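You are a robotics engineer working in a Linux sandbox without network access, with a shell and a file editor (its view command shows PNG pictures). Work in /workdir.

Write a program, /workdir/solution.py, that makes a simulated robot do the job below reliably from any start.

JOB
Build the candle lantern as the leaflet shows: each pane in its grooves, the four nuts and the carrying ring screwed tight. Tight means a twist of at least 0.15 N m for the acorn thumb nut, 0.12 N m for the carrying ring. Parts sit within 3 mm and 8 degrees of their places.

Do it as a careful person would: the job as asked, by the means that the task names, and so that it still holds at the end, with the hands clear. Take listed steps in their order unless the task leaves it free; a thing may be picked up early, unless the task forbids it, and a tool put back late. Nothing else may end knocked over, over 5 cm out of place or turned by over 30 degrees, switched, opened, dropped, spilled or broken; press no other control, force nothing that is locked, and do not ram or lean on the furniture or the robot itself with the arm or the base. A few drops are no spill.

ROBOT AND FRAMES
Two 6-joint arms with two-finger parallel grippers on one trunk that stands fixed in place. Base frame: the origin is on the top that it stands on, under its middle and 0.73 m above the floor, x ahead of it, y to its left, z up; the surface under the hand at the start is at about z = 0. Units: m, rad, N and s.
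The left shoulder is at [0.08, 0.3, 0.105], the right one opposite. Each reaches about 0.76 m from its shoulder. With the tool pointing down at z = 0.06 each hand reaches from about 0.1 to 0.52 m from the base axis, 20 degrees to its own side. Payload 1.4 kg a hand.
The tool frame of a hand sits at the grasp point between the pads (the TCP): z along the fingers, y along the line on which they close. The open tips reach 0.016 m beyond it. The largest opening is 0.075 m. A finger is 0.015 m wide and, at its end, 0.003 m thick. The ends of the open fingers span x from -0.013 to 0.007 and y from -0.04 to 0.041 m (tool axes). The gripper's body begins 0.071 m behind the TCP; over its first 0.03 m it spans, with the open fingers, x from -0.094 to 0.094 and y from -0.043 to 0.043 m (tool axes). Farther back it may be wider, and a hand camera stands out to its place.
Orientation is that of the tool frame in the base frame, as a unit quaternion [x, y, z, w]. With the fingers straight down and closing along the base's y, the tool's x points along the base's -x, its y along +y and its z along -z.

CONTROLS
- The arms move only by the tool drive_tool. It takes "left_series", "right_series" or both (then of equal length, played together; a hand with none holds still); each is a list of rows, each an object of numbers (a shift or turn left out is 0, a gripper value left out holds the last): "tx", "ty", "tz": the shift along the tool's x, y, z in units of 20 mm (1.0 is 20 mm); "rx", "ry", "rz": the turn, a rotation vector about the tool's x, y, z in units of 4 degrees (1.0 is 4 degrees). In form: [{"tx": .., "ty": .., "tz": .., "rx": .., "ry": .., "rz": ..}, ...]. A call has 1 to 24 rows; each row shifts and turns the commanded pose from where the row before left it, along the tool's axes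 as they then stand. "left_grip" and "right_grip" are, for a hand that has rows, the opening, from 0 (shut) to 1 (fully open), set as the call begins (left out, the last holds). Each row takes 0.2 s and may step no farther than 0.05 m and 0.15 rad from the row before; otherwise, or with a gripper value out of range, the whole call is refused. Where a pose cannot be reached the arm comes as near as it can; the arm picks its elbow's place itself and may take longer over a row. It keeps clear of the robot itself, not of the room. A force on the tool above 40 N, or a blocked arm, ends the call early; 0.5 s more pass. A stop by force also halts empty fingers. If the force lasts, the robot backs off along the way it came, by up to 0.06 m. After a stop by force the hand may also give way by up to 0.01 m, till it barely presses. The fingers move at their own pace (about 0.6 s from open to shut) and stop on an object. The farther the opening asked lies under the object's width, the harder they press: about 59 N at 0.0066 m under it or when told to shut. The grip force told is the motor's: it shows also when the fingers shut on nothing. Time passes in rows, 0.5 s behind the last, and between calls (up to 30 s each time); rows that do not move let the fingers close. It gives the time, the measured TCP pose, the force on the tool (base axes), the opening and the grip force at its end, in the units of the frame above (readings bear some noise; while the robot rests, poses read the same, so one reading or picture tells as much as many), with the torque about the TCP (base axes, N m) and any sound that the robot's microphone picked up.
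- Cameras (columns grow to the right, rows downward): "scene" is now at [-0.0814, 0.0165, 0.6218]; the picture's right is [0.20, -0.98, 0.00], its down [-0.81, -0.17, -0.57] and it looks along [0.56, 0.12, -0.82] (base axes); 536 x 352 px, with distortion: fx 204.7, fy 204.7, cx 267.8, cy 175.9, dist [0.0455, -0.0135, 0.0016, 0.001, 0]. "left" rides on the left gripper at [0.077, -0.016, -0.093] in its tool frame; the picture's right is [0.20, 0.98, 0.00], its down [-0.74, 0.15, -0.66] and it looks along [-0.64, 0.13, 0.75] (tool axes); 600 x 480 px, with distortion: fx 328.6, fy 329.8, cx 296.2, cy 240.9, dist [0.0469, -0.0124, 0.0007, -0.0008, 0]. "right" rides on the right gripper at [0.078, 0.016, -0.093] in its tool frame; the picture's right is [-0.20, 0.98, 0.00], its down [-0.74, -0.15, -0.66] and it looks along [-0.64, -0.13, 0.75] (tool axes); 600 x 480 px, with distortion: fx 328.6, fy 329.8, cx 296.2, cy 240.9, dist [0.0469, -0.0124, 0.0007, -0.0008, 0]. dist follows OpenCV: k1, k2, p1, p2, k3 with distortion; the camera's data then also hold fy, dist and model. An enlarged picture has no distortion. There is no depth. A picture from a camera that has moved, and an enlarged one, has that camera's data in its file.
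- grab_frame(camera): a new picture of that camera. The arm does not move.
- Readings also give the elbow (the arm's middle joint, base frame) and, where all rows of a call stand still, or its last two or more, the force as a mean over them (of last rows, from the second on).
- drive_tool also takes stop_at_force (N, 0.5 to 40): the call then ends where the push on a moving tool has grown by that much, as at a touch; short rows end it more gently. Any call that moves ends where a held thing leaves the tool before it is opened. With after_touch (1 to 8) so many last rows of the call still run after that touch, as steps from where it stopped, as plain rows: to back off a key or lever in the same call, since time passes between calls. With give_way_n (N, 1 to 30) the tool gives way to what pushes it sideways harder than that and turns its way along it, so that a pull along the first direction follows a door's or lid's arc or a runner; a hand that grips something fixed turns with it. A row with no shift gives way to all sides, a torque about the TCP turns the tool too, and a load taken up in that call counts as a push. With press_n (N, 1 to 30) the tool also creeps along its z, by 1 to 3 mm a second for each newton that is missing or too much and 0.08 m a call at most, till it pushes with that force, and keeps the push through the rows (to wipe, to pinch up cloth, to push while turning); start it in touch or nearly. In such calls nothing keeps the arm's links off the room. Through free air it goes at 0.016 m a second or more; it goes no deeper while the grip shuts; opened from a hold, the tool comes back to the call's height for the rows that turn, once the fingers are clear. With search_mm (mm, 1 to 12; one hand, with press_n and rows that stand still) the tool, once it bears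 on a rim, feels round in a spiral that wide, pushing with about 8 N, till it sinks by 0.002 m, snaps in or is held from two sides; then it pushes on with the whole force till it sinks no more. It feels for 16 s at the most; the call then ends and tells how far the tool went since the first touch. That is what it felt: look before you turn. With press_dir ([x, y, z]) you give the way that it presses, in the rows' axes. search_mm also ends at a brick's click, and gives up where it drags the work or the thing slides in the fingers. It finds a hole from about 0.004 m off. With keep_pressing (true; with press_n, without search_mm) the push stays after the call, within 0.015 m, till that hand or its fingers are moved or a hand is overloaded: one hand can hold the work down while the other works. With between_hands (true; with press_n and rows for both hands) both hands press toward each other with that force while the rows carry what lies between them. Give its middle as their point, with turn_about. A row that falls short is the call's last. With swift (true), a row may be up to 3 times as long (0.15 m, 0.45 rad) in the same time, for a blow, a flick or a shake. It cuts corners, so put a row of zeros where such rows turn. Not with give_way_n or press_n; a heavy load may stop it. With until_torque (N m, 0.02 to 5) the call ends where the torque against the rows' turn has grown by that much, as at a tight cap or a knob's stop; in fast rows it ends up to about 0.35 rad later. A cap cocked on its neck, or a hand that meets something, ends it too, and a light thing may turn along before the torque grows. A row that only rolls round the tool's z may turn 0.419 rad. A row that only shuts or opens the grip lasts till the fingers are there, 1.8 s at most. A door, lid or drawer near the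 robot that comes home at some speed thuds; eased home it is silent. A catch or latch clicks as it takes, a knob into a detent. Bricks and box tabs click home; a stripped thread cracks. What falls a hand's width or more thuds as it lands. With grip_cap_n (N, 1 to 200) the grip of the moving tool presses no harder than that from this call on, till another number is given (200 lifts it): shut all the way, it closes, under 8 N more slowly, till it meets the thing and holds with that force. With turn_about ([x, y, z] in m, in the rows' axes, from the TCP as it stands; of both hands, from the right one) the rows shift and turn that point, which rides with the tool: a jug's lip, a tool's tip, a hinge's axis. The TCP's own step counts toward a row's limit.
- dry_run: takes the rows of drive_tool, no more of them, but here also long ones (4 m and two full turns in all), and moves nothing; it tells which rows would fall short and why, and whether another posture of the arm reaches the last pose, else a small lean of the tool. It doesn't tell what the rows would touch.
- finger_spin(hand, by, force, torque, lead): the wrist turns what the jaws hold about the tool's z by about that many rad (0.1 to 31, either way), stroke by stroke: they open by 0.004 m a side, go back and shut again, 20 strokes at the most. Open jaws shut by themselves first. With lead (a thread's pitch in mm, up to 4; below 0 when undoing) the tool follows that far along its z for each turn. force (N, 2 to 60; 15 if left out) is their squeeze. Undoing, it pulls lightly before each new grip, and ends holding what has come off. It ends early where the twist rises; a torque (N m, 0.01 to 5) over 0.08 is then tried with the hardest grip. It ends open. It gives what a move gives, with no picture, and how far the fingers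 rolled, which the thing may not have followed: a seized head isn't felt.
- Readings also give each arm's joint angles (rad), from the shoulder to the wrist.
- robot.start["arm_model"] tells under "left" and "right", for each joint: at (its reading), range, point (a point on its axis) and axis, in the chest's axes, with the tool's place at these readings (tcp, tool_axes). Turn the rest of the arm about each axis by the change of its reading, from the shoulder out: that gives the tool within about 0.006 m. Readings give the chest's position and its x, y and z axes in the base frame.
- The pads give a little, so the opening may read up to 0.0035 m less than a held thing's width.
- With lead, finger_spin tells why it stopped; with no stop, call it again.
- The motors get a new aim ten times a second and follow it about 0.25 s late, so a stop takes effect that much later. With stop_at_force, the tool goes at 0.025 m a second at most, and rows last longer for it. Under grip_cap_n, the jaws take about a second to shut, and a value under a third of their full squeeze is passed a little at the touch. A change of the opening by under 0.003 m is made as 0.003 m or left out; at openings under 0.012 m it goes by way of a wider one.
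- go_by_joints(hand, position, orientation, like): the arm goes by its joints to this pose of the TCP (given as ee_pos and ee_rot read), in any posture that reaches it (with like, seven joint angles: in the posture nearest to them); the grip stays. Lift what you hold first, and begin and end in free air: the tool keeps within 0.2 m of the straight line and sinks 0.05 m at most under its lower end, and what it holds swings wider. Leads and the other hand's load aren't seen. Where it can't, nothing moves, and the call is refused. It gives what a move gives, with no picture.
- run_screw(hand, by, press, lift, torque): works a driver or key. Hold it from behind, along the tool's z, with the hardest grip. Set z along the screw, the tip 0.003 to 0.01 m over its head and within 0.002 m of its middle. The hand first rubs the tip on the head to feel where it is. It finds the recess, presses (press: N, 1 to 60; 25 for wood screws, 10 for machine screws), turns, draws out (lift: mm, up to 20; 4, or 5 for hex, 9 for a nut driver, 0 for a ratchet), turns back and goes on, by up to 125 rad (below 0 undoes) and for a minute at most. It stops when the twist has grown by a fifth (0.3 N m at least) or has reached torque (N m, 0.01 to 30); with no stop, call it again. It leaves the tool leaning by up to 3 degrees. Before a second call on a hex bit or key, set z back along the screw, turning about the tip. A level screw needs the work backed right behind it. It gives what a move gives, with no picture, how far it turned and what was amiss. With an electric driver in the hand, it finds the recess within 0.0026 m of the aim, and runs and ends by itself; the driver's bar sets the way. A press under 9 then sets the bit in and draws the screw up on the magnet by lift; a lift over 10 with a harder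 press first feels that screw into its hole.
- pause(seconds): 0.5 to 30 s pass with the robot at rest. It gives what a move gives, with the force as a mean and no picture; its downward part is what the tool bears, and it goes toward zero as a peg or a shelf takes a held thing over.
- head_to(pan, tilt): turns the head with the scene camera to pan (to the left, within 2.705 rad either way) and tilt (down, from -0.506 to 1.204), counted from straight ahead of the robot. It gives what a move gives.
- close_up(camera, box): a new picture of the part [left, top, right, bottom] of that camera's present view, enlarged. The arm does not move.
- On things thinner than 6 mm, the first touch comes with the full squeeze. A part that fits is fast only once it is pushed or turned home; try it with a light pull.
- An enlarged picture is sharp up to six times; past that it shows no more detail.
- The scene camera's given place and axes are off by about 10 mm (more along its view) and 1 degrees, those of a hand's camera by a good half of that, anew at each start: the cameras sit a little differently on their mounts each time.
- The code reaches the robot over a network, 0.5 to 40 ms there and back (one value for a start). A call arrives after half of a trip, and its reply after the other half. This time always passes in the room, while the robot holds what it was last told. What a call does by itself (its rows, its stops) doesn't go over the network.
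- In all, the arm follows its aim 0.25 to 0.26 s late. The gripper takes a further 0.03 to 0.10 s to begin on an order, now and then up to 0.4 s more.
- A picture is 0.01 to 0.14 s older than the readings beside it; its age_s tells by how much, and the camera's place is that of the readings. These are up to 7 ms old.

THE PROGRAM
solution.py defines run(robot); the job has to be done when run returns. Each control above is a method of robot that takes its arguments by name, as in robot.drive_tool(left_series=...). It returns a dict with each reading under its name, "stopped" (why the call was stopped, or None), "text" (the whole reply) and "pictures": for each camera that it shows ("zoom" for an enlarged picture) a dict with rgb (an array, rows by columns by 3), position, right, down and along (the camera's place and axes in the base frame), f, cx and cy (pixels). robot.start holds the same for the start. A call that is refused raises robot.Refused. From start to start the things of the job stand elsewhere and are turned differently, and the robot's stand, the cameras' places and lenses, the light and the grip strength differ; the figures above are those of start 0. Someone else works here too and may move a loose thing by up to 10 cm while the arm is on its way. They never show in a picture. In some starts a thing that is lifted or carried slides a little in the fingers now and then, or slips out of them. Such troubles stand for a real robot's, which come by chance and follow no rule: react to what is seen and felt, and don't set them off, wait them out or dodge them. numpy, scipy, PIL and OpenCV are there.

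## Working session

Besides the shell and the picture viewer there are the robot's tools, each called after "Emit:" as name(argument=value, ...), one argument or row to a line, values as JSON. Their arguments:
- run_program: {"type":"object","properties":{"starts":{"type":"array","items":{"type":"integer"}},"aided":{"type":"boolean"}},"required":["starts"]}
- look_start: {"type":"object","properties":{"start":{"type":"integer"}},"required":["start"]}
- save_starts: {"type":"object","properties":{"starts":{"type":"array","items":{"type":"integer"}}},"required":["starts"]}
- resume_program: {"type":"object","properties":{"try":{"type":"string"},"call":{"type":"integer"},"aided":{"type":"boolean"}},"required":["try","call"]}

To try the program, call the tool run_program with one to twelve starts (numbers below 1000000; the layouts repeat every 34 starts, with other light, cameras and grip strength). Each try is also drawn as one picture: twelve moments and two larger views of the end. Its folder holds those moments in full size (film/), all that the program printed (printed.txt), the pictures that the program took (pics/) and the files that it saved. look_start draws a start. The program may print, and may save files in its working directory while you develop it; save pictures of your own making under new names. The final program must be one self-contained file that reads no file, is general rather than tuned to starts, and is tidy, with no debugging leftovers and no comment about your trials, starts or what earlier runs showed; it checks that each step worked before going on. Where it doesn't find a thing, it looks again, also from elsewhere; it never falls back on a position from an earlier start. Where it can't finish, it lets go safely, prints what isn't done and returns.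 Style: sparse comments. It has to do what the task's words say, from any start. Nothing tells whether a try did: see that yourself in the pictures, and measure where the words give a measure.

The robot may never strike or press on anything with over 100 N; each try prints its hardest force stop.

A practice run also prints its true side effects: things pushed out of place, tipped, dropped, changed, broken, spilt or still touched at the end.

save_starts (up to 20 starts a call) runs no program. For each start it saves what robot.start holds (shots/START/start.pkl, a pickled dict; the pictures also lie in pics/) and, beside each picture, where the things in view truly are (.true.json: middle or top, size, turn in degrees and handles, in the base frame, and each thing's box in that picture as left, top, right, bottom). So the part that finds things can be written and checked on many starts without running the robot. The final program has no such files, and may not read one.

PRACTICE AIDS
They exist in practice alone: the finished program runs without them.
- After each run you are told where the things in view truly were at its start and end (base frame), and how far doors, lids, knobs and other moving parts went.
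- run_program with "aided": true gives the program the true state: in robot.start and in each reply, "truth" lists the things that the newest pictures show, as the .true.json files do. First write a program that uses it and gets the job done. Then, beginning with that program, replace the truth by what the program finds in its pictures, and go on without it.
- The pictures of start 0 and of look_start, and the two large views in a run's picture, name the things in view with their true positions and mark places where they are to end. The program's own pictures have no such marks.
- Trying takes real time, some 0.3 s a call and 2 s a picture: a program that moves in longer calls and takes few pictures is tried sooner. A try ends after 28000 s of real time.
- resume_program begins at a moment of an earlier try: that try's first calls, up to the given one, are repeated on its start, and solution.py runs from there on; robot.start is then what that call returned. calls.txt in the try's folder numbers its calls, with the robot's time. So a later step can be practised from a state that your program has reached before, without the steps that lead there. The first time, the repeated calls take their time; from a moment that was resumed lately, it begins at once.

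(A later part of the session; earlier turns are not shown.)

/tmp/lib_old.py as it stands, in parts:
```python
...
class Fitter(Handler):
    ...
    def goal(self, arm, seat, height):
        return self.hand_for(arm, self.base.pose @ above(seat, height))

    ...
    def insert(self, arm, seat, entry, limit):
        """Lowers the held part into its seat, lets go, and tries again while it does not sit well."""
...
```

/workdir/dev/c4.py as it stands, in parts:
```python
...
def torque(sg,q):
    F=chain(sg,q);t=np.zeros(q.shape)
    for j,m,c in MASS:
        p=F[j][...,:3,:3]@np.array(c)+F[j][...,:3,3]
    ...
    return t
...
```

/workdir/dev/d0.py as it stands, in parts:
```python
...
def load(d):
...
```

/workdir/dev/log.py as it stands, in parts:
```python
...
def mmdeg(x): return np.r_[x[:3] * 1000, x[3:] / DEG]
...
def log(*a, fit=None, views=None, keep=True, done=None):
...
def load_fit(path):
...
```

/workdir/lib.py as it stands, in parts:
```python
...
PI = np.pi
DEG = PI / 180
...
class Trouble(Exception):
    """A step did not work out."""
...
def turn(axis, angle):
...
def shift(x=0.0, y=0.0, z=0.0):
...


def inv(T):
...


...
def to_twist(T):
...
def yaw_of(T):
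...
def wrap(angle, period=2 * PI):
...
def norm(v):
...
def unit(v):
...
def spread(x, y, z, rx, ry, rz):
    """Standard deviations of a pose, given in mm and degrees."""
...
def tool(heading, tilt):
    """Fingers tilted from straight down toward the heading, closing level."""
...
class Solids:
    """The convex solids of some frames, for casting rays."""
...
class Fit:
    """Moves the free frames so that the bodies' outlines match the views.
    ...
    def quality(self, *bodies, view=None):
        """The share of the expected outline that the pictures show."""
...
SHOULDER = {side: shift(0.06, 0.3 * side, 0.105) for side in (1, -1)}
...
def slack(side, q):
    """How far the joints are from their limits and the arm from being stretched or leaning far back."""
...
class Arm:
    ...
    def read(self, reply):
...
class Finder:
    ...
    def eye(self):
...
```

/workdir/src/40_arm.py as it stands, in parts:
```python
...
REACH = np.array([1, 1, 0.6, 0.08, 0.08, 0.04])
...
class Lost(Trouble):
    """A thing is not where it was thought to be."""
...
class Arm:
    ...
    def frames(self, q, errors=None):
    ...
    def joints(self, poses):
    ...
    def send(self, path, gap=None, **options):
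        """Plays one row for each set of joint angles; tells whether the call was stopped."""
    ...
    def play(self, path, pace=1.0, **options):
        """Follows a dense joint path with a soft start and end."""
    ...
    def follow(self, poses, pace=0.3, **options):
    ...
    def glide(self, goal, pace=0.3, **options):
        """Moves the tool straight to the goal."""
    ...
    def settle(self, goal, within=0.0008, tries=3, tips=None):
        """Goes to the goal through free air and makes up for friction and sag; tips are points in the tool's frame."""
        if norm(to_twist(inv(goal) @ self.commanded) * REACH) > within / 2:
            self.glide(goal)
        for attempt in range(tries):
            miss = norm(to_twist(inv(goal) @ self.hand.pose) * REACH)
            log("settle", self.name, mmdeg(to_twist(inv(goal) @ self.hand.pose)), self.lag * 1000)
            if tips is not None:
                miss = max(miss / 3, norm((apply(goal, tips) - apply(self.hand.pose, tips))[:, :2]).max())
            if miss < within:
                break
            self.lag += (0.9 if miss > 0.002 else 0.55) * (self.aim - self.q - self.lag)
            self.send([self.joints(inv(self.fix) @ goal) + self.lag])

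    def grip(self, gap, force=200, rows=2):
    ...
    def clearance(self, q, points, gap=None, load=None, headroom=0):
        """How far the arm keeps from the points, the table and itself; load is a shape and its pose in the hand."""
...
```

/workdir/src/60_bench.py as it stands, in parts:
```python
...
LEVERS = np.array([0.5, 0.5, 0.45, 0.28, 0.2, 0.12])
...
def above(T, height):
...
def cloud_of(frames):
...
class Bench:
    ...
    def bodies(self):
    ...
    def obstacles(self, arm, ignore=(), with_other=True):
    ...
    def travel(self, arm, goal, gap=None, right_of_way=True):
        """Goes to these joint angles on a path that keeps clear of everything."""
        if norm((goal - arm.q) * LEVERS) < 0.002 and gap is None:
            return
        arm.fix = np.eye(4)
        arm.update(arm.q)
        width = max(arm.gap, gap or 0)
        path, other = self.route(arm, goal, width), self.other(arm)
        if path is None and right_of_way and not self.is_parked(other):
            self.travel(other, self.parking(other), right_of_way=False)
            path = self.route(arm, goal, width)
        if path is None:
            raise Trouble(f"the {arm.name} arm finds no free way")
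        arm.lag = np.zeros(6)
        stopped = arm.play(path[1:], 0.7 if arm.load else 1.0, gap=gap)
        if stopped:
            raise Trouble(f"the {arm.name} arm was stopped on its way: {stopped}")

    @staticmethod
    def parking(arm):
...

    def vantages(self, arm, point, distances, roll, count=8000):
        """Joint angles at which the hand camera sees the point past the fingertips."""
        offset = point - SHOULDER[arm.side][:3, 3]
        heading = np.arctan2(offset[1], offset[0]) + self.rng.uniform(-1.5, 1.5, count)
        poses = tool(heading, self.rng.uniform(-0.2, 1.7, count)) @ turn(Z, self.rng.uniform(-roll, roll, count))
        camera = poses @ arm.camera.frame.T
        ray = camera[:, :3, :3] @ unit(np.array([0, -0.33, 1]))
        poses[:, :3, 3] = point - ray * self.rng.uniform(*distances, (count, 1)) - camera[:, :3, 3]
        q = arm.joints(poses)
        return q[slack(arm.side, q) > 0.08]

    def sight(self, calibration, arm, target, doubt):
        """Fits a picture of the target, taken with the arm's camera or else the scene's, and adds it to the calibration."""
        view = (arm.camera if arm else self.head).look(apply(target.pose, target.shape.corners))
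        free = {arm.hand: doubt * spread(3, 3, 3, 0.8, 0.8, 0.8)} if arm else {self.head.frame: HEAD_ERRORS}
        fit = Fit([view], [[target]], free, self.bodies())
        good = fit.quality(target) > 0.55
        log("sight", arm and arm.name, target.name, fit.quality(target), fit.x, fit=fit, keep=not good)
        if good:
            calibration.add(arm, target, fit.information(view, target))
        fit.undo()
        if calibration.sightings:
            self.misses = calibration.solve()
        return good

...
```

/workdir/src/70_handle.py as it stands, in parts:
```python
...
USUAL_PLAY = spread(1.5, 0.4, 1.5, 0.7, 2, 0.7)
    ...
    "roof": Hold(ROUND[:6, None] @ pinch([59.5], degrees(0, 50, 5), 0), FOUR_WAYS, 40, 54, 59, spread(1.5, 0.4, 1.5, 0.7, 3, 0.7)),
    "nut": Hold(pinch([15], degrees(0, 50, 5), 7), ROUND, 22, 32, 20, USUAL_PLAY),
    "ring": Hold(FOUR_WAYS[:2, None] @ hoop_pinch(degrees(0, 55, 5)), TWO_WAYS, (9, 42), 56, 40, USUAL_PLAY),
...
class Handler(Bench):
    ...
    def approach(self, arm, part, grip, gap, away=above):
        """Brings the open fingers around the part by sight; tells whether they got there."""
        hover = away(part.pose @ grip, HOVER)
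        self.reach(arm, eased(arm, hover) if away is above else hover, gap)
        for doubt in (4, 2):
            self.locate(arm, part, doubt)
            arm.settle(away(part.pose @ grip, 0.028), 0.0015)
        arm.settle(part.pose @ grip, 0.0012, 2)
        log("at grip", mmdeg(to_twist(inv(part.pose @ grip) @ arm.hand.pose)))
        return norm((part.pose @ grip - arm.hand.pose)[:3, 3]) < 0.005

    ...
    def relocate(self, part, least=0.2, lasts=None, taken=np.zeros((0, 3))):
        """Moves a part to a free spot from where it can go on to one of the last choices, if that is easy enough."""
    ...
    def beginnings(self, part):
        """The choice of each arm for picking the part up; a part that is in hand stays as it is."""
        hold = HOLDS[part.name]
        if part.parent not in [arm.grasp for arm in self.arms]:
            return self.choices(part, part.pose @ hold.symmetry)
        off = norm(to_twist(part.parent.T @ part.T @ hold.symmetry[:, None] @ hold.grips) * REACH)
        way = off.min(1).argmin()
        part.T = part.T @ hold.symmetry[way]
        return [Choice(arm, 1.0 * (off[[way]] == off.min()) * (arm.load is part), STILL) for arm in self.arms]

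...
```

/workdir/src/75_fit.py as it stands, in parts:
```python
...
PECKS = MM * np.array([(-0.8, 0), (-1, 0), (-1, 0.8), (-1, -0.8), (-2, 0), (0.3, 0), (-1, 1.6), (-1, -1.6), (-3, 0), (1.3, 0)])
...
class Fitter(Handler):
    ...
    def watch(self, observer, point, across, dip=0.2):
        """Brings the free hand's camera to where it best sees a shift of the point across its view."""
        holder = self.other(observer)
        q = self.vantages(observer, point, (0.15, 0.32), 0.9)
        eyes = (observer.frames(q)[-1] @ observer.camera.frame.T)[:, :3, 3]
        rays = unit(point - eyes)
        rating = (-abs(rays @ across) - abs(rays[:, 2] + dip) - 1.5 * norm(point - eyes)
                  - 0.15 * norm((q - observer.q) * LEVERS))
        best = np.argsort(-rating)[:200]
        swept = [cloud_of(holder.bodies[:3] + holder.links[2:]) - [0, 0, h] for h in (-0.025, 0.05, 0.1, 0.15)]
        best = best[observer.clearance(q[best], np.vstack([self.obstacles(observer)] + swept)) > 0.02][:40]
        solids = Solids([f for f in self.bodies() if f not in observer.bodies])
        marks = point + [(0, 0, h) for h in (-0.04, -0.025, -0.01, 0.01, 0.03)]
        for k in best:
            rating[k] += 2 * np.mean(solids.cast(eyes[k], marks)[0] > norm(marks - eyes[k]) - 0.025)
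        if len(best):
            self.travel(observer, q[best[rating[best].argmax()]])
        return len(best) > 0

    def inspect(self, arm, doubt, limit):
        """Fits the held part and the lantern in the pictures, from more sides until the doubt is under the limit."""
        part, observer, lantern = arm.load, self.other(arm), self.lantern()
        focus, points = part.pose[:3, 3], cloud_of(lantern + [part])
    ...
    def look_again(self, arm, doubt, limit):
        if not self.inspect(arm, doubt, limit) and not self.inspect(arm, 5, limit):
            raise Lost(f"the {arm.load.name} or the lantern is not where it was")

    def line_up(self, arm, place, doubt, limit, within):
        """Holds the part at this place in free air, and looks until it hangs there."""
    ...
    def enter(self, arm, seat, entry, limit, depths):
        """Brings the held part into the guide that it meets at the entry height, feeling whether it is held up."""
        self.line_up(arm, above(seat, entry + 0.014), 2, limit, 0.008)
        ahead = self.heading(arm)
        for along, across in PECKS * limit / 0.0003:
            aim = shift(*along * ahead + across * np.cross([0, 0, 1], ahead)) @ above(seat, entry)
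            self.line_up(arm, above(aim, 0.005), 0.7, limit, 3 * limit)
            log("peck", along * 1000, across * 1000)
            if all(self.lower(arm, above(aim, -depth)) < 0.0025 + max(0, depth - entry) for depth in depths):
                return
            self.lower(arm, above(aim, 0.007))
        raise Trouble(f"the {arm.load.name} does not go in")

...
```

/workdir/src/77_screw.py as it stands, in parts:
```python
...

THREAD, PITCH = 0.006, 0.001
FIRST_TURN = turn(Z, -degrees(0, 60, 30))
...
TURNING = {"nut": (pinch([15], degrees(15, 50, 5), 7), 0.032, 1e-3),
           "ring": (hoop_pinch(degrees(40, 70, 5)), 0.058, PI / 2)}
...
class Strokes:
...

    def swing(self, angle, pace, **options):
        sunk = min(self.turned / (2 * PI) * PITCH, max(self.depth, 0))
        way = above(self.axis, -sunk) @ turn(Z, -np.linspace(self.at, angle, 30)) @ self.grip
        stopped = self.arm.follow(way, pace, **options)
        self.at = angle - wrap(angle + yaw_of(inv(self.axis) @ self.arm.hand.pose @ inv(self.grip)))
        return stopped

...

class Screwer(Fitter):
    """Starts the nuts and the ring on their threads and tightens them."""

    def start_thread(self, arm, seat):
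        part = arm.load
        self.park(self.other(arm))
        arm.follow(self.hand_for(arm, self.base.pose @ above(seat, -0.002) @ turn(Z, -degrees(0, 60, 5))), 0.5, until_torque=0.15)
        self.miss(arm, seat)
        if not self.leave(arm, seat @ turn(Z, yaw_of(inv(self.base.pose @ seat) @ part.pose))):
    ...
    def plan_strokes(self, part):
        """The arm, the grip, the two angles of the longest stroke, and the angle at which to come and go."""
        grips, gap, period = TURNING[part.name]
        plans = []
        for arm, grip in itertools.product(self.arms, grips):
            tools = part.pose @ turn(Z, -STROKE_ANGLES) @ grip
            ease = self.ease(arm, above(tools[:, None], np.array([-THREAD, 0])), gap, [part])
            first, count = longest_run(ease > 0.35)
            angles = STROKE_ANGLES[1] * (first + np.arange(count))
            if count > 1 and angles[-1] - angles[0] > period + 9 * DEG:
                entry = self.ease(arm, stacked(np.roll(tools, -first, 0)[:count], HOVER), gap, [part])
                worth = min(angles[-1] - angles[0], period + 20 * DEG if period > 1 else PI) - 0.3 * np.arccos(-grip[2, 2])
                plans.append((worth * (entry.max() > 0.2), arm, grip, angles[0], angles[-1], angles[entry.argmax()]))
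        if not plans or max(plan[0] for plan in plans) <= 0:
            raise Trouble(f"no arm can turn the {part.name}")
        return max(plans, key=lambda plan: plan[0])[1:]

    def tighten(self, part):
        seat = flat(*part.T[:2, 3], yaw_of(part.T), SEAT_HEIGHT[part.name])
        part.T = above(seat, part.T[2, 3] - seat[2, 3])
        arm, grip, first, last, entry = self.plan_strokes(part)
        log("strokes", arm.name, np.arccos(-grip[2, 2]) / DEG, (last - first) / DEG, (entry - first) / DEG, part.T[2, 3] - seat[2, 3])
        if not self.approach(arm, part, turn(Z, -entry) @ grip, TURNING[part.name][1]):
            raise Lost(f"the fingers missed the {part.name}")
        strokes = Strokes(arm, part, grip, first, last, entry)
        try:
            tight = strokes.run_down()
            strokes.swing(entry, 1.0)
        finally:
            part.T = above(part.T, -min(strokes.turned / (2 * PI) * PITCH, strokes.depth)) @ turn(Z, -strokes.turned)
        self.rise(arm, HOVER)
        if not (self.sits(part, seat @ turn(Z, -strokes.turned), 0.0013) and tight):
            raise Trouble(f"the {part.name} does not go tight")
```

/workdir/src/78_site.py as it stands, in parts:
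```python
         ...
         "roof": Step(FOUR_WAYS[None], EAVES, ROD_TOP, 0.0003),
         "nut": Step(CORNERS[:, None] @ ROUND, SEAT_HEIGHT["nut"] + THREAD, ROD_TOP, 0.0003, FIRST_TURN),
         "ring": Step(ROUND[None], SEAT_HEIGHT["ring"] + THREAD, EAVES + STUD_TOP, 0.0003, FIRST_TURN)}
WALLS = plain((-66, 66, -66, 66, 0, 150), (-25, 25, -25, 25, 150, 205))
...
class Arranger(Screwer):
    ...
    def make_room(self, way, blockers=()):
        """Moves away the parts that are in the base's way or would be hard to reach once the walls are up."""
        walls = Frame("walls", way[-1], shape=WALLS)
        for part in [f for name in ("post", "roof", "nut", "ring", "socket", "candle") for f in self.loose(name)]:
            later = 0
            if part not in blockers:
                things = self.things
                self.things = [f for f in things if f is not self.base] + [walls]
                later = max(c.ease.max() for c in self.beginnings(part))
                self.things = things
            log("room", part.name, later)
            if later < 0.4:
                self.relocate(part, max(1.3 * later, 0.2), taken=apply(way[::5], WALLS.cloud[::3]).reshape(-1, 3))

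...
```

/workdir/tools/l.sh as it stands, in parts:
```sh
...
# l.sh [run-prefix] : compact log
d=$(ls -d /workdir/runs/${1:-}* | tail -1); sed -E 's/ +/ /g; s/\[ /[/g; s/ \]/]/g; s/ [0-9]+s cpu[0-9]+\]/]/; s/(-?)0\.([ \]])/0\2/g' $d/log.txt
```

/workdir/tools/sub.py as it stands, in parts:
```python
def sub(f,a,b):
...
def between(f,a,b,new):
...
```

```bash
cd /workdir && for s in 0 3 5 9 10 18; do echo "== $s"; n=$(grep -n "plan ring" runs/040_start$s/log.txt | head -1 | cut -d: -f1); [ -n "$n" ] && tail -n +$n runs/040_start$s/log.txt | grep "stroke\|sits\|TROUBLE\|peck" | sed -E 's/ +/ /g; s/ [0-9]+s cpu[0-9]+//; s/^\[[0-9]+ c[0-9]+\]//' | awk '/stroke 15/ && /False/ && $5<3.4 {next} {print}' | cut -c1-120 | head -24; done; python3 - <<'E'
import json,glob
f=sorted(glob.glob('/workdir/shots/0/pics/*scene.true.json'))[0]
d=json.load(open(f)); d=d if isinstance(d,list) else d.get('things',d)
for t in d:
    if 'ring' in t['name'] or 'nut' in t['name']: print({k:v for k,v in t.items() if k!='box'})
E
```

```text
== 0
 peck -0.8 0.0
 sits ring 0.963 [ 0.87 -0.2 -1.82 0.29 -0.07 -0.4 ]
 strokes left 45.0 110.0 55.0 0.004
 stroke 15 8.5 90 3.58 False -0.01 0.07 [-3.9 -1.1 0.3]
 stroke 15 41.8 74 3.79 True -0.04 -0.09 [ 2.9 -0.9 1.6]
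 stroke 59 8.1 18 3.84 True 0.03 -0.12 [-0.9 2.8 0.5]
 stroke 15 8.7 1 3.84 True 0.02 0.04 [ 0.9 -2.6 3.7]
 sits ring 0.958 [ 0.02 0.18 0.38 0.02 -0.05 2.6 ]
== 3
 peck -0.8 0.0
 sits ring 0.915 [-0.54 -0.94 -1.38 0.15 -0.05 1.1 ]
 strokes left 55.0 115.0 45.0 0.005
 stroke 15 41.9 89 3.61 False -0.08 0.05 [-5.3 1.1 -0.2]
 stroke 15 8.3 71 3.81 True 0.0 -0.11 [ 4.5 -3.9 3.6]
 stroke 59 41.3 44 3.93 False -0.19 0.04 [ 2.6 -5.7 -1.2]
 stroke 15 40.3 40 4.04 True 0.01 -0.17 [ 3.9 -3.1 3.5]
 stroke 15 8.3 16 4.08 True 0.06 -0.14 [ 4.7 -3.8 3. ]
 stroke 59 41.3 41 4.2 True -0.25 -0.02 [-0.3 -0.5 0.5]
 stroke 15 8.6 57 4.35 True 0.11 0.19 [ 2.8 -4.1 4.7]
 stroke 15 41.6 1 4.36 True 0.0 -0.15 [0.1 6.2 0.2]
 stroke 59 41.3 33 4.45 True -0.19 0.04 [-0.9 -0.1 0.4]
 stroke 15 8.9 46 4.58 True 0.02 -0.09 [ 2.8 -1.6 2.3]
 stroke 15 41.3 0 4.58 True -0.11 -0.25 [ 1.9 7.4 -0.7]
 stroke 59 40.9 43 4.7 True -0.22 0.04 [ 0.8 -2.1 0.4]
 stroke 15 8.9 49 4.83 True 0.08 -0.1 [ 4.2 -3.7 3.4]
 stroke 15 40.9 -1 4.83 True -0.06 -0.2 [ 0.7 5.1 -0.4]
 stroke 59 40.6 7 4.85 True -0.12 -0.15 [-0.4 4.4 0.5]
 stroke 15 41.3 -1 4.85 True -0.07 -0.22 [0.7 5.2 0.4]
 sits ring 0.642 [6.86 0.86 5.74 0.1 0.45 0.37]
 TROUBLE the ring does not go tight
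 TROUBLE the lantern is nowhere to be seen
 TROUBLE the lantern is nowhere to be seen
 TROUBLE the lantern is nowhere to be seen
== 5
 peck -0.8 0.0
 sits ring 0.967 [ 0.47 -0.16 -2.09 0.26 -0.11 0.47]
 strokes left 50.0 110.0 40.0 0.004
 stroke 15 8.3 90 3.58 False 0.0 0.01 [-9.2 7.4 -0.8]
 stroke 15 41.9 77 3.8 True -0.03 -0.09 [ 2.4 -2.8 3.5]
 stroke 59 8.3 15 3.84 True -0.02 -0.12 [-0.1 4.5 0. ]
 stroke 15 8.3 0 3.84 True 0.0 -0.03 [-1. 4.8 0.9]
 sits ring 0.925 [-0.66 0.18 0.51 0.16 -0.07 1.09]
== 9
 peck -0.8 0.0
 sits ring 0.91 [ 0.04 -0.72 -0.09 -0.06 -0.28 1.09]
 strokes right 45.0 115.0 50.0 0.006
 stroke 15 41.6 90 3.58 False -0.02 0.07 [1.7 3.8 6.9]
 stroke 15 8.4 81 3.81 True -0.01 -0.13 [0.6 3.4 3.9]
 stroke 59 41.3 10 3.83 True -0.14 -0.19 [-1.7 -0.6 0.1]
 stroke 15 41.6 1 3.84 True -0.01 -0.24 [-3.1 -0.3 0. ]
 sits ring 0.944 [ 0.92 0.07 1.55 -0.33 -0.06 2.71]
 TROUBLE the ring does not go tight
 strokes right 45.0 115.0 45.0 0.002
 stroke 15 41.8 1 0.0 True -0.02 -0.12 [-3.6 -0.9 -0.1]
 stroke 59 41.6 0 0.0 True -0.09 -0.24 [-4.7 -0.8 -0.2]
 stroke 15 41.8 2 0.01 True 0.07 -0.05 [-2. -0.7 0. ]
 sits ring 0.926 [ 0.02 0.08 1.55 -0.19 -0.15 2.71]
TROUBLE the ring does not go tight
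== 10
 peck -0.8 0.0
 peck -1.0 0.0
 sits ring 0.917 [-0.2 -1.53 -1.21 0.06 -0.17 -0.43]
 strokes right 40.0 110.0 55.0 0.005
 stroke 15 41.6 90 3.55 False -0.07 0.07 [ 0.8 -3.2 -0.3]
 stroke 15 8.0 88 3.8 True 0.01 -0.03 [0.5 3. 3.3]
 stroke 59 40.9 15 3.84 True 0.07 -0.16 [-2. -2.1 -4.9]
 stroke 15 41.6 0 3.84 True -0.13 -0.08 [-1.9 -1.4 1.2]
 sits ring 0.94 [ 0.88 0.33 0.43 -0.23 -0.21 3.41]
== 18
 peck -0.8 0.0
 sits ring 0.959 [ 0.62 -0.47 -1.44 -0.05 -0.21 0.33]
 strokes left 45.0 115.0 55.0 0.005
 stroke 15 41.9 90 3.61 False -0.03 0.04 [-4.3 -3.4 -7.4]
 stroke 15 8.3 74 3.82 True 0.03 -0.13 [ 3.5 -0.4 1.9]
 stroke 59 41.2 9 3.84 True -0.02 -0.16 [-0.2 2.7 -4. ]
 stroke 15 41.6 1 3.84 True -0.04 -0.12 [-0.5 3.4 -0.1]
 sits ring 0.942 [ 0.29 -0.3 0.46 0.31 -0.07 2.66]
{'name': 'acorn thumb nut', 'centre': [0.091, 0.071, 0.015], 'size': [0.022, 0.022, 0.029], 'yaw': 15.0, 'tilt': 0, 'foot_top_z': [0.0, 0.029]}
{'name': 'acorn thumb nut', 'centre': [0.25, -0.008, 0.015], 'size': [0.022, 0.022, 0.029], 'yaw': -25.0, 'tilt': 0, 'foot_top_z': [0.0, 0.029]}
{'name': 'acorn thumb nut', 'centre': [0.384, 0.226, 0.015], 'size': [0.022, 0.022, 0.029], 'yaw': -138.0, 'tilt': 0, 'foot_top_z': [0.0, 0.029]}
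{'name': 'acorn thumb nut', 'centre': [0.363, 0.055, 0.015], 'size': [0.022, 0.022, 0.029], 'yaw': -9.0, 'tilt': 0, 'foot_top_z': [0.0, 0.029]}
```

```bash
cd /workdir && for d in runs/040_start*; do echo -n "${d#runs/040_start}: "; grep "\] stroke \|\] strokes" $d/log.txt | sed -E 's/^\[[^]]*\] //' | awk '/^strokes/ {printf "\n   "; next} /True/ || $2==59 {printf "%s%s:%s@%s ", ($2==59?"F":"l"), ($6=="True"?"":"!"), $4, $5}' | cut -c1-150; echo; done | grep -v "^ *$"
```

```text
0: 
   l:22@5.89 F:19@5.94 l:45@6.07 l:44@7.73 F:4@7.74 l:1@7.74 
   l:83@5.84 F:20@5.9 l:15@5.94 
   l:10@5.92 F:26@5.99 l:1@6.68 F:2@6.69 l:76@6.9 l:3@6.91 F:2@6.91 l:74@7.46 F:2@7.46 l:96@7.73 l:74@7.94 F:3@7.95 l:95@8.56 F!:41@8.67 l:15@9.06 F:1
   l:100@5.9 F:26@5.97 l:49@6.11 l:3@6.12 F:2@6.12 l:95@6.39 l:3@6.39 F:2@6.4 l:4@6.41 
   l:74@3.79 F:18@3.84 l:1@3.84 
10: 
   l:92@5.88 F!:42@6.0 l:59@6.16 l:55@6.32 F:1@6.32 l:56@6.48 l:9@6.5 F:1@6.5 l:101@6.78 l:9@6.81 F:0@6.81 l:9@6.84 
   l:26@5.89 F:22@5.95 l:96@6.21 l:28@6.29 F!:41@6.41 l:37@6.51 l:16@6.55 F:0@6.55 l:17@6.6 
   l:64@6.02 F:15@6.06 l:10@6.08 
   l:41@5.88 F:14@5.92 l:2@5.92 
   l:88@3.8 F:15@3.84 l:0@3.84 
13: 
   l:96@5.87 F!:41@5.99 l:12@6.02 
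   l:30@5.9 F:22@5.97 l:13@6.0 
   l:36@5.86 F:15@5.9 l:7@5.92 
16: 
18: 
   l:28@5.9 F:21@5.95 l:45@6.08 l:45@6.2 F:1@6.2 l:0@6.2 
   l:101@5.9 F:16@5.95 l:5@6.36 F:5@6.38 l:72@6.58 l:6@6.59 F:6@6.61 l:6@6.62 
   l:49@5.95 F!:42@6.07 l:13@6.1 
   l:121@5.95 F:12@5.99 l:111@6.3 l:19@6.35 F:3@6.36 l:69@6.95 F:1@6.95 l:45@7.88 F:1@7.89 l:47@8.02 l:2@8.02 F:2@8.03 l:49@8.16 l:2@8.17 F:2@8.17 l:4
   l:74@3.82 F:9@3.84 l:1@3.84 
2: 
3: 
   l:82@5.84 F:14@5.88 l:5@5.9 
   l:105@5.94 F!:43@6.06 l:0@6.06 
   l:3@5.89 F:13@5.93 l:14@5.97 
   l:53@5.92 F:19@5.97 l:1@5.97 
   l:71@3.81 F!:44@3.93 l:40@4.04 l:16@4.08 F:41@4.2 l:57@4.35 l:1@4.36 F:33@4.45 l:46@4.58 l:0@4.58 F:43@4.7 l:49@4.83 l:-1@4.83 F:7@4.85 l:-1@4.85 
4: 
   l:92@5.87 F:19@5.92 l:47@6.05 l:1@6.05 F:2@6.06 l:4@6.07 
   l:19@5.88 F:18@5.93 l:1@5.93 
   l:35@5.86 F:16@5.91 l:1@5.91 
5: 
   l:93@5.89 F:19@5.94 l:1@5.94 
   l:32@5.9 F:16@5.95 l:1@5.95 
   l:61@5.93 F:14@5.97 l:5@5.99 
   l:88@5.85 F!:42@5.97 l:3@5.97 
   l:77@3.8 F:15@3.84 l:0@3.84 
7: 
   l:20@5.87 F!:43@5.99 l:3@6.0 
   l:34@5.91 F:15@5.96 l:3@5.96 
   l:38@5.9 F:12@5.94 l:1@5.94 
   l:13@0.04 F:1@0.04 l:15@0.08 
   l:102@5.9 F:15@5.94 l:5@5.95 
9: 
   l:40@5.93 F:15@5.97 l:10@6.0 
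   l:34@5.87 F:22@5.93 l:69@6.13 l:1@6.13 F:2@6.13 l:0@6.13 
   l:88@5.87 F:16@5.92 l:15@5.96 
   l:87@5.85 F:13@5.88 l:103@6.17 l:10@6.2 F:1@6.2 l:11@6.23 
   l:11@0.03 F:1@0.03 l:12@0.07 
   l:14@0.04 F:1@0.04 l:15@0.08 
   l:15@0.04 F:1@0.04 l:1@0.05 
   l:81@3.81 F:10@3.83 l:1@3.84 
   l:1@0.0 F:0@0.0 l:2@0.01 
```

```bash
cd /workdir && cat > dev/s4.py <<'E'
import sys, glob; sys.path.insert(0, ".")
exec(open("lib.py").read()); exec(open("dev/log.py").read())
class R: pass
ROBOT[0] = R()
for n in (565, 573, 581):
  for k in (1, 3, 5):
    views, groups, free, others = load_fit(f"runs/040_start2/F{n:04d}.pkl")
    g = [f for f in free if f.name == "grasp"][0]; free[g] = free[g] / 0.7 * k
    fit = Fit(views, groups, free, others)
    print(n, k, [round(fit.quality(*G, view=v), 2) for G in groups for v in views], mmdeg((fit.x * fit.sigmas)[:6]))
for t in (0.5, 4, 8):
    views, groups, free, others = load_fit(f"runs/040_start2/F0588.pkl")
    p = groups[0][0]; free[p] = spread(1.5, 1.5, 2.5, t, t, 2)
    fit = Fit(views, groups, free, others)
    print(t, [round(fit.quality(*G, view=v), 2) for G in groups for v in views], mmdeg((fit.x * fit.sigmas)[:6]))
E
python3 dev/s4.py; cat src/10_geom.py | sed -n '/^class Trouble/,+4p;/^class Frame/,$p;/^def tool/,+4p'; sed -n '/^SHAPES/,$p' src/20_shapes.py; sed -n 1,22p src/20_shapes.py; sed -n '/^def rack_shape/,+14p;/^def ring_shape/,+14p' src/20_shapes.py
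```

```text
565 1 [0.78, 0.85, 0.84, 0.88] [-0.17 -0.06  0.21 -0.25  0.31  0.19]
565 3 [0.79, 0.85, 0.84, 0.89] [-0.45 -0.09  0.5  -0.35  1.4   0.26]
565 5 [0.8, 0.82, 0.84, 0.89] [-0.63 -0.1   0.65 -0.46  2.19  0.03]
573 1 [0.68, 0.77, 0.84, 0.87] [-1.48 -0.04 -1.27 -0.57  8.15  0.42]
573 3 [0.86, 0.83, 0.84, 0.87] [-3.29  0.18 -0.12  0.07 18.98 -0.31]
573 5 [0.88, 0.85, 0.84, 0.87] [-3.32  0.23 -0.07  0.28 19.26 -0.22]
581 1 [0.61, 0.79, 0.83, 0.87] [-0.2   0.12  0.05 -0.34  2.24  0.21]
581 3 [0.88, 0.75, 0.83, 0.88] [-3.02  0.39  1.67  0.69 14.74 -0.67]
581 5 [0.88, 0.75, 0.83, 0.87] [-3.19  0.58  1.94  1.   16.44 -1.2 ]
0.5 [0.43, 0.57, 0.82, 0.83] [ 1.45  0.16  2.09 -0.42 -0.51 -0.12]
4 [0.47, 0.53, 0.8, 0.82] [ 1.56  0.18  2.67  1.97 -1.95  0.12]
8 [0.48, 0.53, 0.81, 0.84] [ 1.6   0.21  2.64  2.01 -2.09  0.15]
class Trouble(Exception):
    """A step did not work out."""


# ---------------------------------------------------------------- geometry
def tool(heading, tilt):
    """Fingers tilted from straight down toward the heading, closing level."""
    return turn(Z, heading) @ turn(Y, PI - np.asarray(tilt))


class Frame:
    def __init__(self, name, T=None, parent=None, shape=None):
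        self.name, self.parent, self.shape = name, parent, shape
        self.T = np.eye(4) if T is None else T

    @property
    def pose(self):
        return self.T if self.parent is None else self.parent.pose @ self.T

    def put(self, pose):
        self.T = pose if self.parent is None else inv(self.parent.pose) @ pose

    def attach(self, parent):
        pose = self.pose
        self.parent = parent
        self.put(pose)

    def under(self, frame):
        return self is frame or (self.parent is not None and self.parent.under(frame))
SHAPES = {
    "base": base_shape(),
    "socket": Shape(0.002).lathe([(0, 0), (13, 0), (13, 17), (27, 17), (27, 20), (21, 20), (21, 36), (0, 36)], BRASS),
    "candle": Shape(0.003).lathe([(0, 0), (15.6, 0), (17.4, 2), (17.4, 62), (15.6, 64), (0, 64)], WAX)
    .lathe([(1, 64), (1, 72)], DARK, outline=False),
    "post": post_shape(False),
    "grooved post": post_shape(True),
    "pane": Shape().box((-PANE_HALF, PANE_HALF), (-0.0015, 0.0015), (0, PANE_HEIGHT), AMBER),
    "rack": Shape(0.006).box((-0.06, 0.06), (-0.085, 0.085), (0, 0.03), WOOD),
    "roof": roof_shape(),
    "nut": Shape(0.0012).lathe([(0, 0), (9.05, 0), (9.05, 5), (11.05, 7), (11.05, 19.3), (6.1, 26), (2.5, 28.7),
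                                (0, 29)], BRASS),
    "ring": ring_shape(),
}
# ------------------------------------------------------------------ shapes

NOTHING, DARK, BRASS, COPPER, STEEL, SILVER, WAX, AMBER, WOOD, PAPER = range(10)
MAX_PLANES = 14
FAR = 0.025

ROD_AT, ROD_TOP, FLOOR, RIM = 0.052, 0.157, 0.018, 0.022
POST_HALF, POST_LENGTH = 0.01, 0.125
PANE_HALF, PANE_HEIGHT = 0.0465, 0.123
ROOF_PLATE, ROOF_CAP, STUD_TOP = 0.003, 0.061, 0.073
CUP_FLOOR, CUP_TOP, PEG_TOP = 0.02, 0.036, 0.028
HOOP_AT, HOOP_RADIUS, HOOP_HALF = 0.036, 0.021, 0.0045
EAVES = FLOOR + POST_LENGTH
SEAT_HEIGHT = {"nut": EAVES + ROOF_PLATE, "ring": EAVES + ROOF_CAP}
SLOTS = [shift(0, y, 0.006) for y in (-0.063, -0.021, 0.021, 0.063)]
CORNERS = turn(Z, degrees(0, 270, 90)) @ shift(-ROD_AT, -ROD_AT)
SIDES = turn(Z, degrees(0, 270, 90)) @ shift(0, -ROD_AT)


class Shape:
    """Convex solids, the edges that can form their outline, and surface points."""

def ring_shape():
    s = Shape(0.002).lathe([(0, 0), (13, 0), (13, 12), (7, 18), (0, 18)], DARK)
    hoop = shift(z=HOOP_AT) @ turn(X, PI / 2)
    s.lathe([(18, -4.5), (21, -4.5), (21, 4.5), (15.5, 4.5), (15.5, -4.5), (18, -4.5)], DARK, hoop, hollow=True)
    for k in range(8):
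        corners = [(r * np.cos(a), r * np.sin(a), z) for r in (0.016, 0.021) for a in (k * PI / 4, (k + 1) * PI / 4)
                   for z in (-HOOP_HALF, HOOP_HALF)]
        s.solid(apply(hoop, corners), DARK, False, False)
    return s


def finger_shape(side):
    """The pad lies at y = 0. Each level gives z, the x of the two edges and the thickness."""
    levels = np.array([(16, 4.8, -5.8, 2.3), (14, 5.7, -7.8, 2.6), (6, 5.9, -15.3, 3.9), (-12, 6.1, -28.6, 6.8),
                       (-24, 6.3, -36.6, 11.4), (-55, 6.3, -90, 28), (-71, 6.3, -95, 28)]) * MM
```

```bash
cd /workdir && cat tools/sub.py && cat > /tmp/p1.py <<'E'
import sys; sys.path.insert(0, "/workdir/tools")
from sub import *
sub("src/40_arm.py", '''            if stopped:
                return stopped
        return None
''', '''            if reply["stopped"] and not options.keys() & {"stop_at_force", "until_torque"}:
                raise Trouble(f"the {self.name} arm was {reply['stopped']}")
            if stopped:
                return stopped
        return None
''')
sub("src/40_arm.py", '''            self.send([self.joints(inv(self.fix) @ goal) + self.lag])
''', '''            self.follow(goal[None], 1.0)
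''')
sub("src/60_bench.py", '''        stopped = arm.play(path[1:], 0.7 if arm.load else 1.0, gap=gap)
        if stopped:
            raise Trouble(f"the {arm.name} arm was stopped on its way: {stopped}")
''', '''        if arm.play(path[1:], 0.7 if arm.load else 1.0, gap=gap):
            raise Trouble(f"the {arm.name} arm falls short")
''')
between("src/60_bench.py", "    def vantages(", "    def sight(", '''    def vantages(self, arm, point, distances, roll, stray=0):
        """Joint angles at which the hand camera sees the point past the fingertips, straying so far from their middle."""
        offset, count = point - SHOULDER[arm.side][:3, 3], 60000 if stray else 8000
        heading = np.arctan2(offset[1], offset[0]) + self.rng.uniform(-1, 1, count) * max(roll, 1.5)
        poses = tool(heading, self.rng.uniform(-0.2, 1.7, count)) @ turn(Z, self.rng.uniform(-roll, roll, count))
        camera = poses @ arm.camera.frame.T
        rays = unit([0, -0.33, 1] + stray * self.rng.uniform(-1, 1, (count, 3)) * [1, 0.3, 0])
        poses[:, :3, 3] = point - (camera[:, :3, :3] @ rays[..., None])[..., 0] * self.rng.uniform(*distances, (count, 1))
        poses[:, :3, 3] -= camera[:, :3, 3]
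        q = arm.joints(poses)
        return q[slack(arm.side, q) > 0.08]

''')
between("src/75_fit.py", "        q = self.vantages(observer, point, (0.15, 0.32), 0.9)", "        solids = Solids([f for f in self.bodies() if f not in observer.bodies])", '''        swept = [cloud_of(holder.bodies[:3] + holder.links[2:]) - [0, 0, h] for h in (-0.025, 0.05, 0.1, 0.15)]
        points = np.vstack([self.obstacles(observer)] + swept)
        for distances, roll, stray, count in (((0.15, 0.32), 0.9, 0, 200), ((0.15, 0.42), PI, 0.65, 1200)):
            q = self.vantages(observer, point, distances, roll, stray)
            eyes = (observer.frames(q)[-1] @ observer.camera.frame.T)[:, :3, 3]
            rays = unit(point - eyes)
            rating = (-abs(rays @ across) - abs(rays[:, 2] + dip) - 1.5 * norm(point - eyes)
                      - 0.15 * norm((q - observer.q) * LEVERS))
            best = np.argsort(-rating)[:count]
            best = best[observer.clearance(q[best], points) > 0.02][:40]
            if len(best) >= 5:
                break
''')
sub("src/75_fit.py", '''        ahead = self.heading(arm)
        for along, across in PECKS * limit / 0.0003:
            aim = shift(*along * ahead + across * np.cross([0, 0, 1], ahead)) @ above(seat, entry)
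            self.line_up(arm, above(aim, 0.005), 0.7, limit, 3 * limit)
''', '''        ahead = self.heading(arm)
        for k, (along, across) in enumerate(PECKS * limit / 0.0003):
            aim = shift(*along * ahead + across * np.cross([0, 0, 1], ahead)) @ above(seat, entry)
            self.line_up(arm, above(aim, 0.005), 3 if k else 0.7, limit, 3 * limit)
''')
sub("src/75_fit.py", '''            raise Lost(f"the {arm.load.name} or the lantern is not where it was")
''', '''            raise Trouble(f"the {arm.load.name} or the lantern is not where it was")
        if norm(to_twist(arm.grasp.T)[3:]) > 10 * DEG:
            raise Trouble(f"the {arm.load.name} has turned in the fingers")
''')
sub("src/70_handle.py", '''        off = norm(to_twist(part.parent.T @ part.T @ hold.symmetry[:, None] @ hold.grips) * REACH)
        way = off.min(1).argmin()
        part.T = part.T @ hold.symmetry[way]
''', '''        off = norm(to_twist(part.parent.T @ part.T @ hold.symmetry[:, None] @ hold.grips) * REACH)
        way = off.min(1).argmin()
        part.T, part.parent.T = part.parent.T @ part.T @ hold.symmetry[way], np.eye(4)
''')
sub("src/70_handle.py", '''        arm.settle(part.pose @ grip, 0.0012, 2)
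        log("at grip", mmdeg(to_twist(inv(part.pose @ grip) @ arm.hand.pose)))
''', '''        arm.glide(part.pose @ grip)
        log("near grip", mmdeg(to_twist(inv(part.pose @ grip) @ arm.hand.pose)))
        if norm((part.pose @ grip - arm.hand.pose)[:3, 3]) < 0.008:
            arm.settle(part.pose @ grip, 0.0012, 2)
        log("at grip", mmdeg(to_twist(inv(part.pose @ grip) @ arm.hand.pose)))
''')
sub("src/70_handle.py", '''ROUND, 22, 32, 20, USUAL_PLAY)''', '''ROUND, 22, 32, 35, USUAL_PLAY)''')
sub("src/78_site.py", '''            if later < 0.4:
                self.relocate(part, max(1.3 * later, 0.2), taken''', '''            if later < 0.85:
                self.relocate(part, np.clip(1.3 * later, 0.2, 0.95), taken''')
sub("src/78_site.py", 'SEAT_HEIGHT["nut"] + THREAD,', 'SEAT_HEIGHT["nut"] + THREADS["nut"],')
sub("src/78_site.py", 'SEAT_HEIGHT["ring"] + THREAD,', 'SEAT_HEIGHT["ring"] + THREADS["ring"],')
sub("src/77_screw.py", "THREAD, PITCH = 0.006, 0.001", 'THREADS, PITCH = {"nut": 0.006, "ring": 0.0044}, 0.001')
sub("src/77_screw.py", "np.array([-THREAD, 0])", "np.array([-THREADS[part.name], 0])")
between("src/77_screw.py", "    def swing(", "class Screwer", '''    def swing(self, angle, pace, press=0, **options):
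        sunk = min(self.turned / (2 * PI) * PITCH, max(self.depth, 0))
        way = above(self.axis, -sunk - press) @ turn(Z, -np.linspace(self.at, angle, 30)) @ self.grip
        stopped = self.arm.follow(way, pace, **options)
        self.at = angle - wrap(angle + yaw_of(inv(self.axis) @ self.arm.hand.pose @ inv(self.grip)))
        return stopped

    def stroke(self, force, torque, pace, most, press=0):
        """One stroke, aimed lower by the press so that the lantern stays put; tells whether the twist stopped it."""
        _, gap, period = TURNING[self.part.name]
        begin = self.first + (self.turned - self.first) % period
        if self.swing(begin, 1.0):
            raise Trouble(f"the hand cannot turn the {self.part.name}")
        self.arm.grip(0, force)
        gripped = 0.005 < self.arm.gap < gap - 0.006
        if gripped and press:
            self.swing(begin, pace, press)
        before = self.arm.gap, self.arm.torque[2], self.arm.force[2]
        stopped = gripped and self.swing(min(self.last, begin + most), pace, press, until_torque=torque)
        self.turned += self.at - begin
        log("stroke", force, round(before[0] * 1000, 1), round((self.at - begin) / DEG), round(self.turned / 2 / PI, 2), bool(stopped), before[1], self.arm.torque[2], before[2], self.arm.force)
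        if press:
            self.swing(self.at, pace)
        self.arm.grip(gap)
        if not gripped:
            raise Trouble(f"the fingers missed the {self.part.name}")
        return bool(stopped) and "torque" in stopped

    def run_down(self):
        """Turns lightly until the part is snug, then firmly until twice the twist that it needs stops the hand."""
        while self.turned < 2 * PI * (self.depth / PITCH + 1.5) and not self.stroke(15, 0.1, 1.0, PI):
            pass
        return any(self.stroke(59, 0.3, 0.3, 45 * DEG, 0.005) for _ in range(4))


''')
sub("src/77_screw.py", "0.0013) and tight", "0.003) and tight")
E
python3 /tmp/p1.py && grep -n "THREAD\b" src/*.py; grep -h "!!" runs/040_start*/log.txt | sed -E 's/[0-9]+/N/g' | cut -c1-170 | sort | uniq -c | sort -rn | head
```

```text
def sub(f,a,b):
    f='/workdir/'+f;s=open(f).read();assert s.count(a)==1,(f,s.count(a),a);open(f,'w').write(s.replace(a,b))
def between(f,a,b,new):
    f='/workdir/'+f;s=open(f).read();i=s.index(a);j=s.index(b,i) if b else len(s);open(f,'w').write(s[:i]+new+s[j:])
    117    !! N drive_tool stopped in row N (right hand): the torque grew by the amount asked; the commanded pose is now the measured one []
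     91    !! N drive_tool stopped in row N (left hand): the torque grew by the amount asked; the commanded pose is now the measured one []
      5    !! N drive_tool stopped in row N (left hand): the held thing left the tool; the commanded pose is now the measured one []
      2    !! N drive_tool stopped in row N (right hand): the held thing left the tool; the commanded pose is now the measured one []
      1    !! N drive_tool stopped in row N (right hand): the force on the tool passed its limit at N N (the readings are from after the stop); the commanded pose is now the meas
```

```bash
cd /workdir && grep -B2 -A1 "left the tool" runs/040_start*/log.txt | sed -E 's/ +/ /g; s/ [0-9]+s cpu[0-9]+//; s/runs.040_//; s/.log.txt//' | cut -c1-140 | grep -v "^start[47]"
```

```text
start3-[847 c1218] stroke 15 8.3 71 3.81 True 0.0 -0.11 [ 4.5 -3.9 3.6]
start3-[848 c1222] stroke 59 41.3 44 3.93 False -0.19 0.04 [ 2.6 -5.7 -1.2]
start3: !! 1226 drive_tool stopped in row 7 (left hand): the held thing left the tool; the commanded pose is now the measured one []
start3-[849 c1226] stroke 15 40.3 40 4.04 True 0.01 -0.17 [ 3.9 -3.1 3.5]
start3- !! 1230 drive_tool stopped in row 4 (left hand): the torque grew by the amount asked; the commanded pose is now the measured one []
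start3-[850 c1230] stroke 15 8.3 16 4.08 True 0.06 -0.14 [ 4.7 -3.8 3. ]
start3: !! 1234 drive_tool stopped in row 20 (left hand): the held thing left the tool; the commanded pose is now the measured one []
start3-[851 c1234] stroke 59 41.3 41 4.2 True -0.25 -0.02 [-0.3 -0.5 0.5]
--
start3- !! 1242 drive_tool stopped in row 3 (left hand): the torque grew by the amount asked; the commanded pose is now the measured one []
start3-[853 c1242] stroke 15 41.6 1 4.36 True 0.0 -0.15 [0.1 6.2 0.2]
start3: !! 1246 drive_tool stopped in row 17 (left hand): the held thing left the tool; the commanded pose is now the measured one []
start3-[854 c1246] stroke 59 41.3 33 4.45 True -0.19 0.04 [-0.9 -0.1 0.4]
--
start3- !! 1254 drive_tool stopped in row 3 (left hand): the torque grew by the amount asked; the commanded pose is now the measured one []
start3-[856 c1254] stroke 15 41.3 0 4.58 True -0.11 -0.25 [ 1.9 7.4 -0.7]
start3: !! 1258 drive_tool stopped in row 21 (left hand): the held thing left the tool; the commanded pose is now the measured one []
start3-[857 c1258] stroke 59 40.9 43 4.7 True -0.22 0.04 [ 0.8 -2.1 0.4]
--
--
--
```

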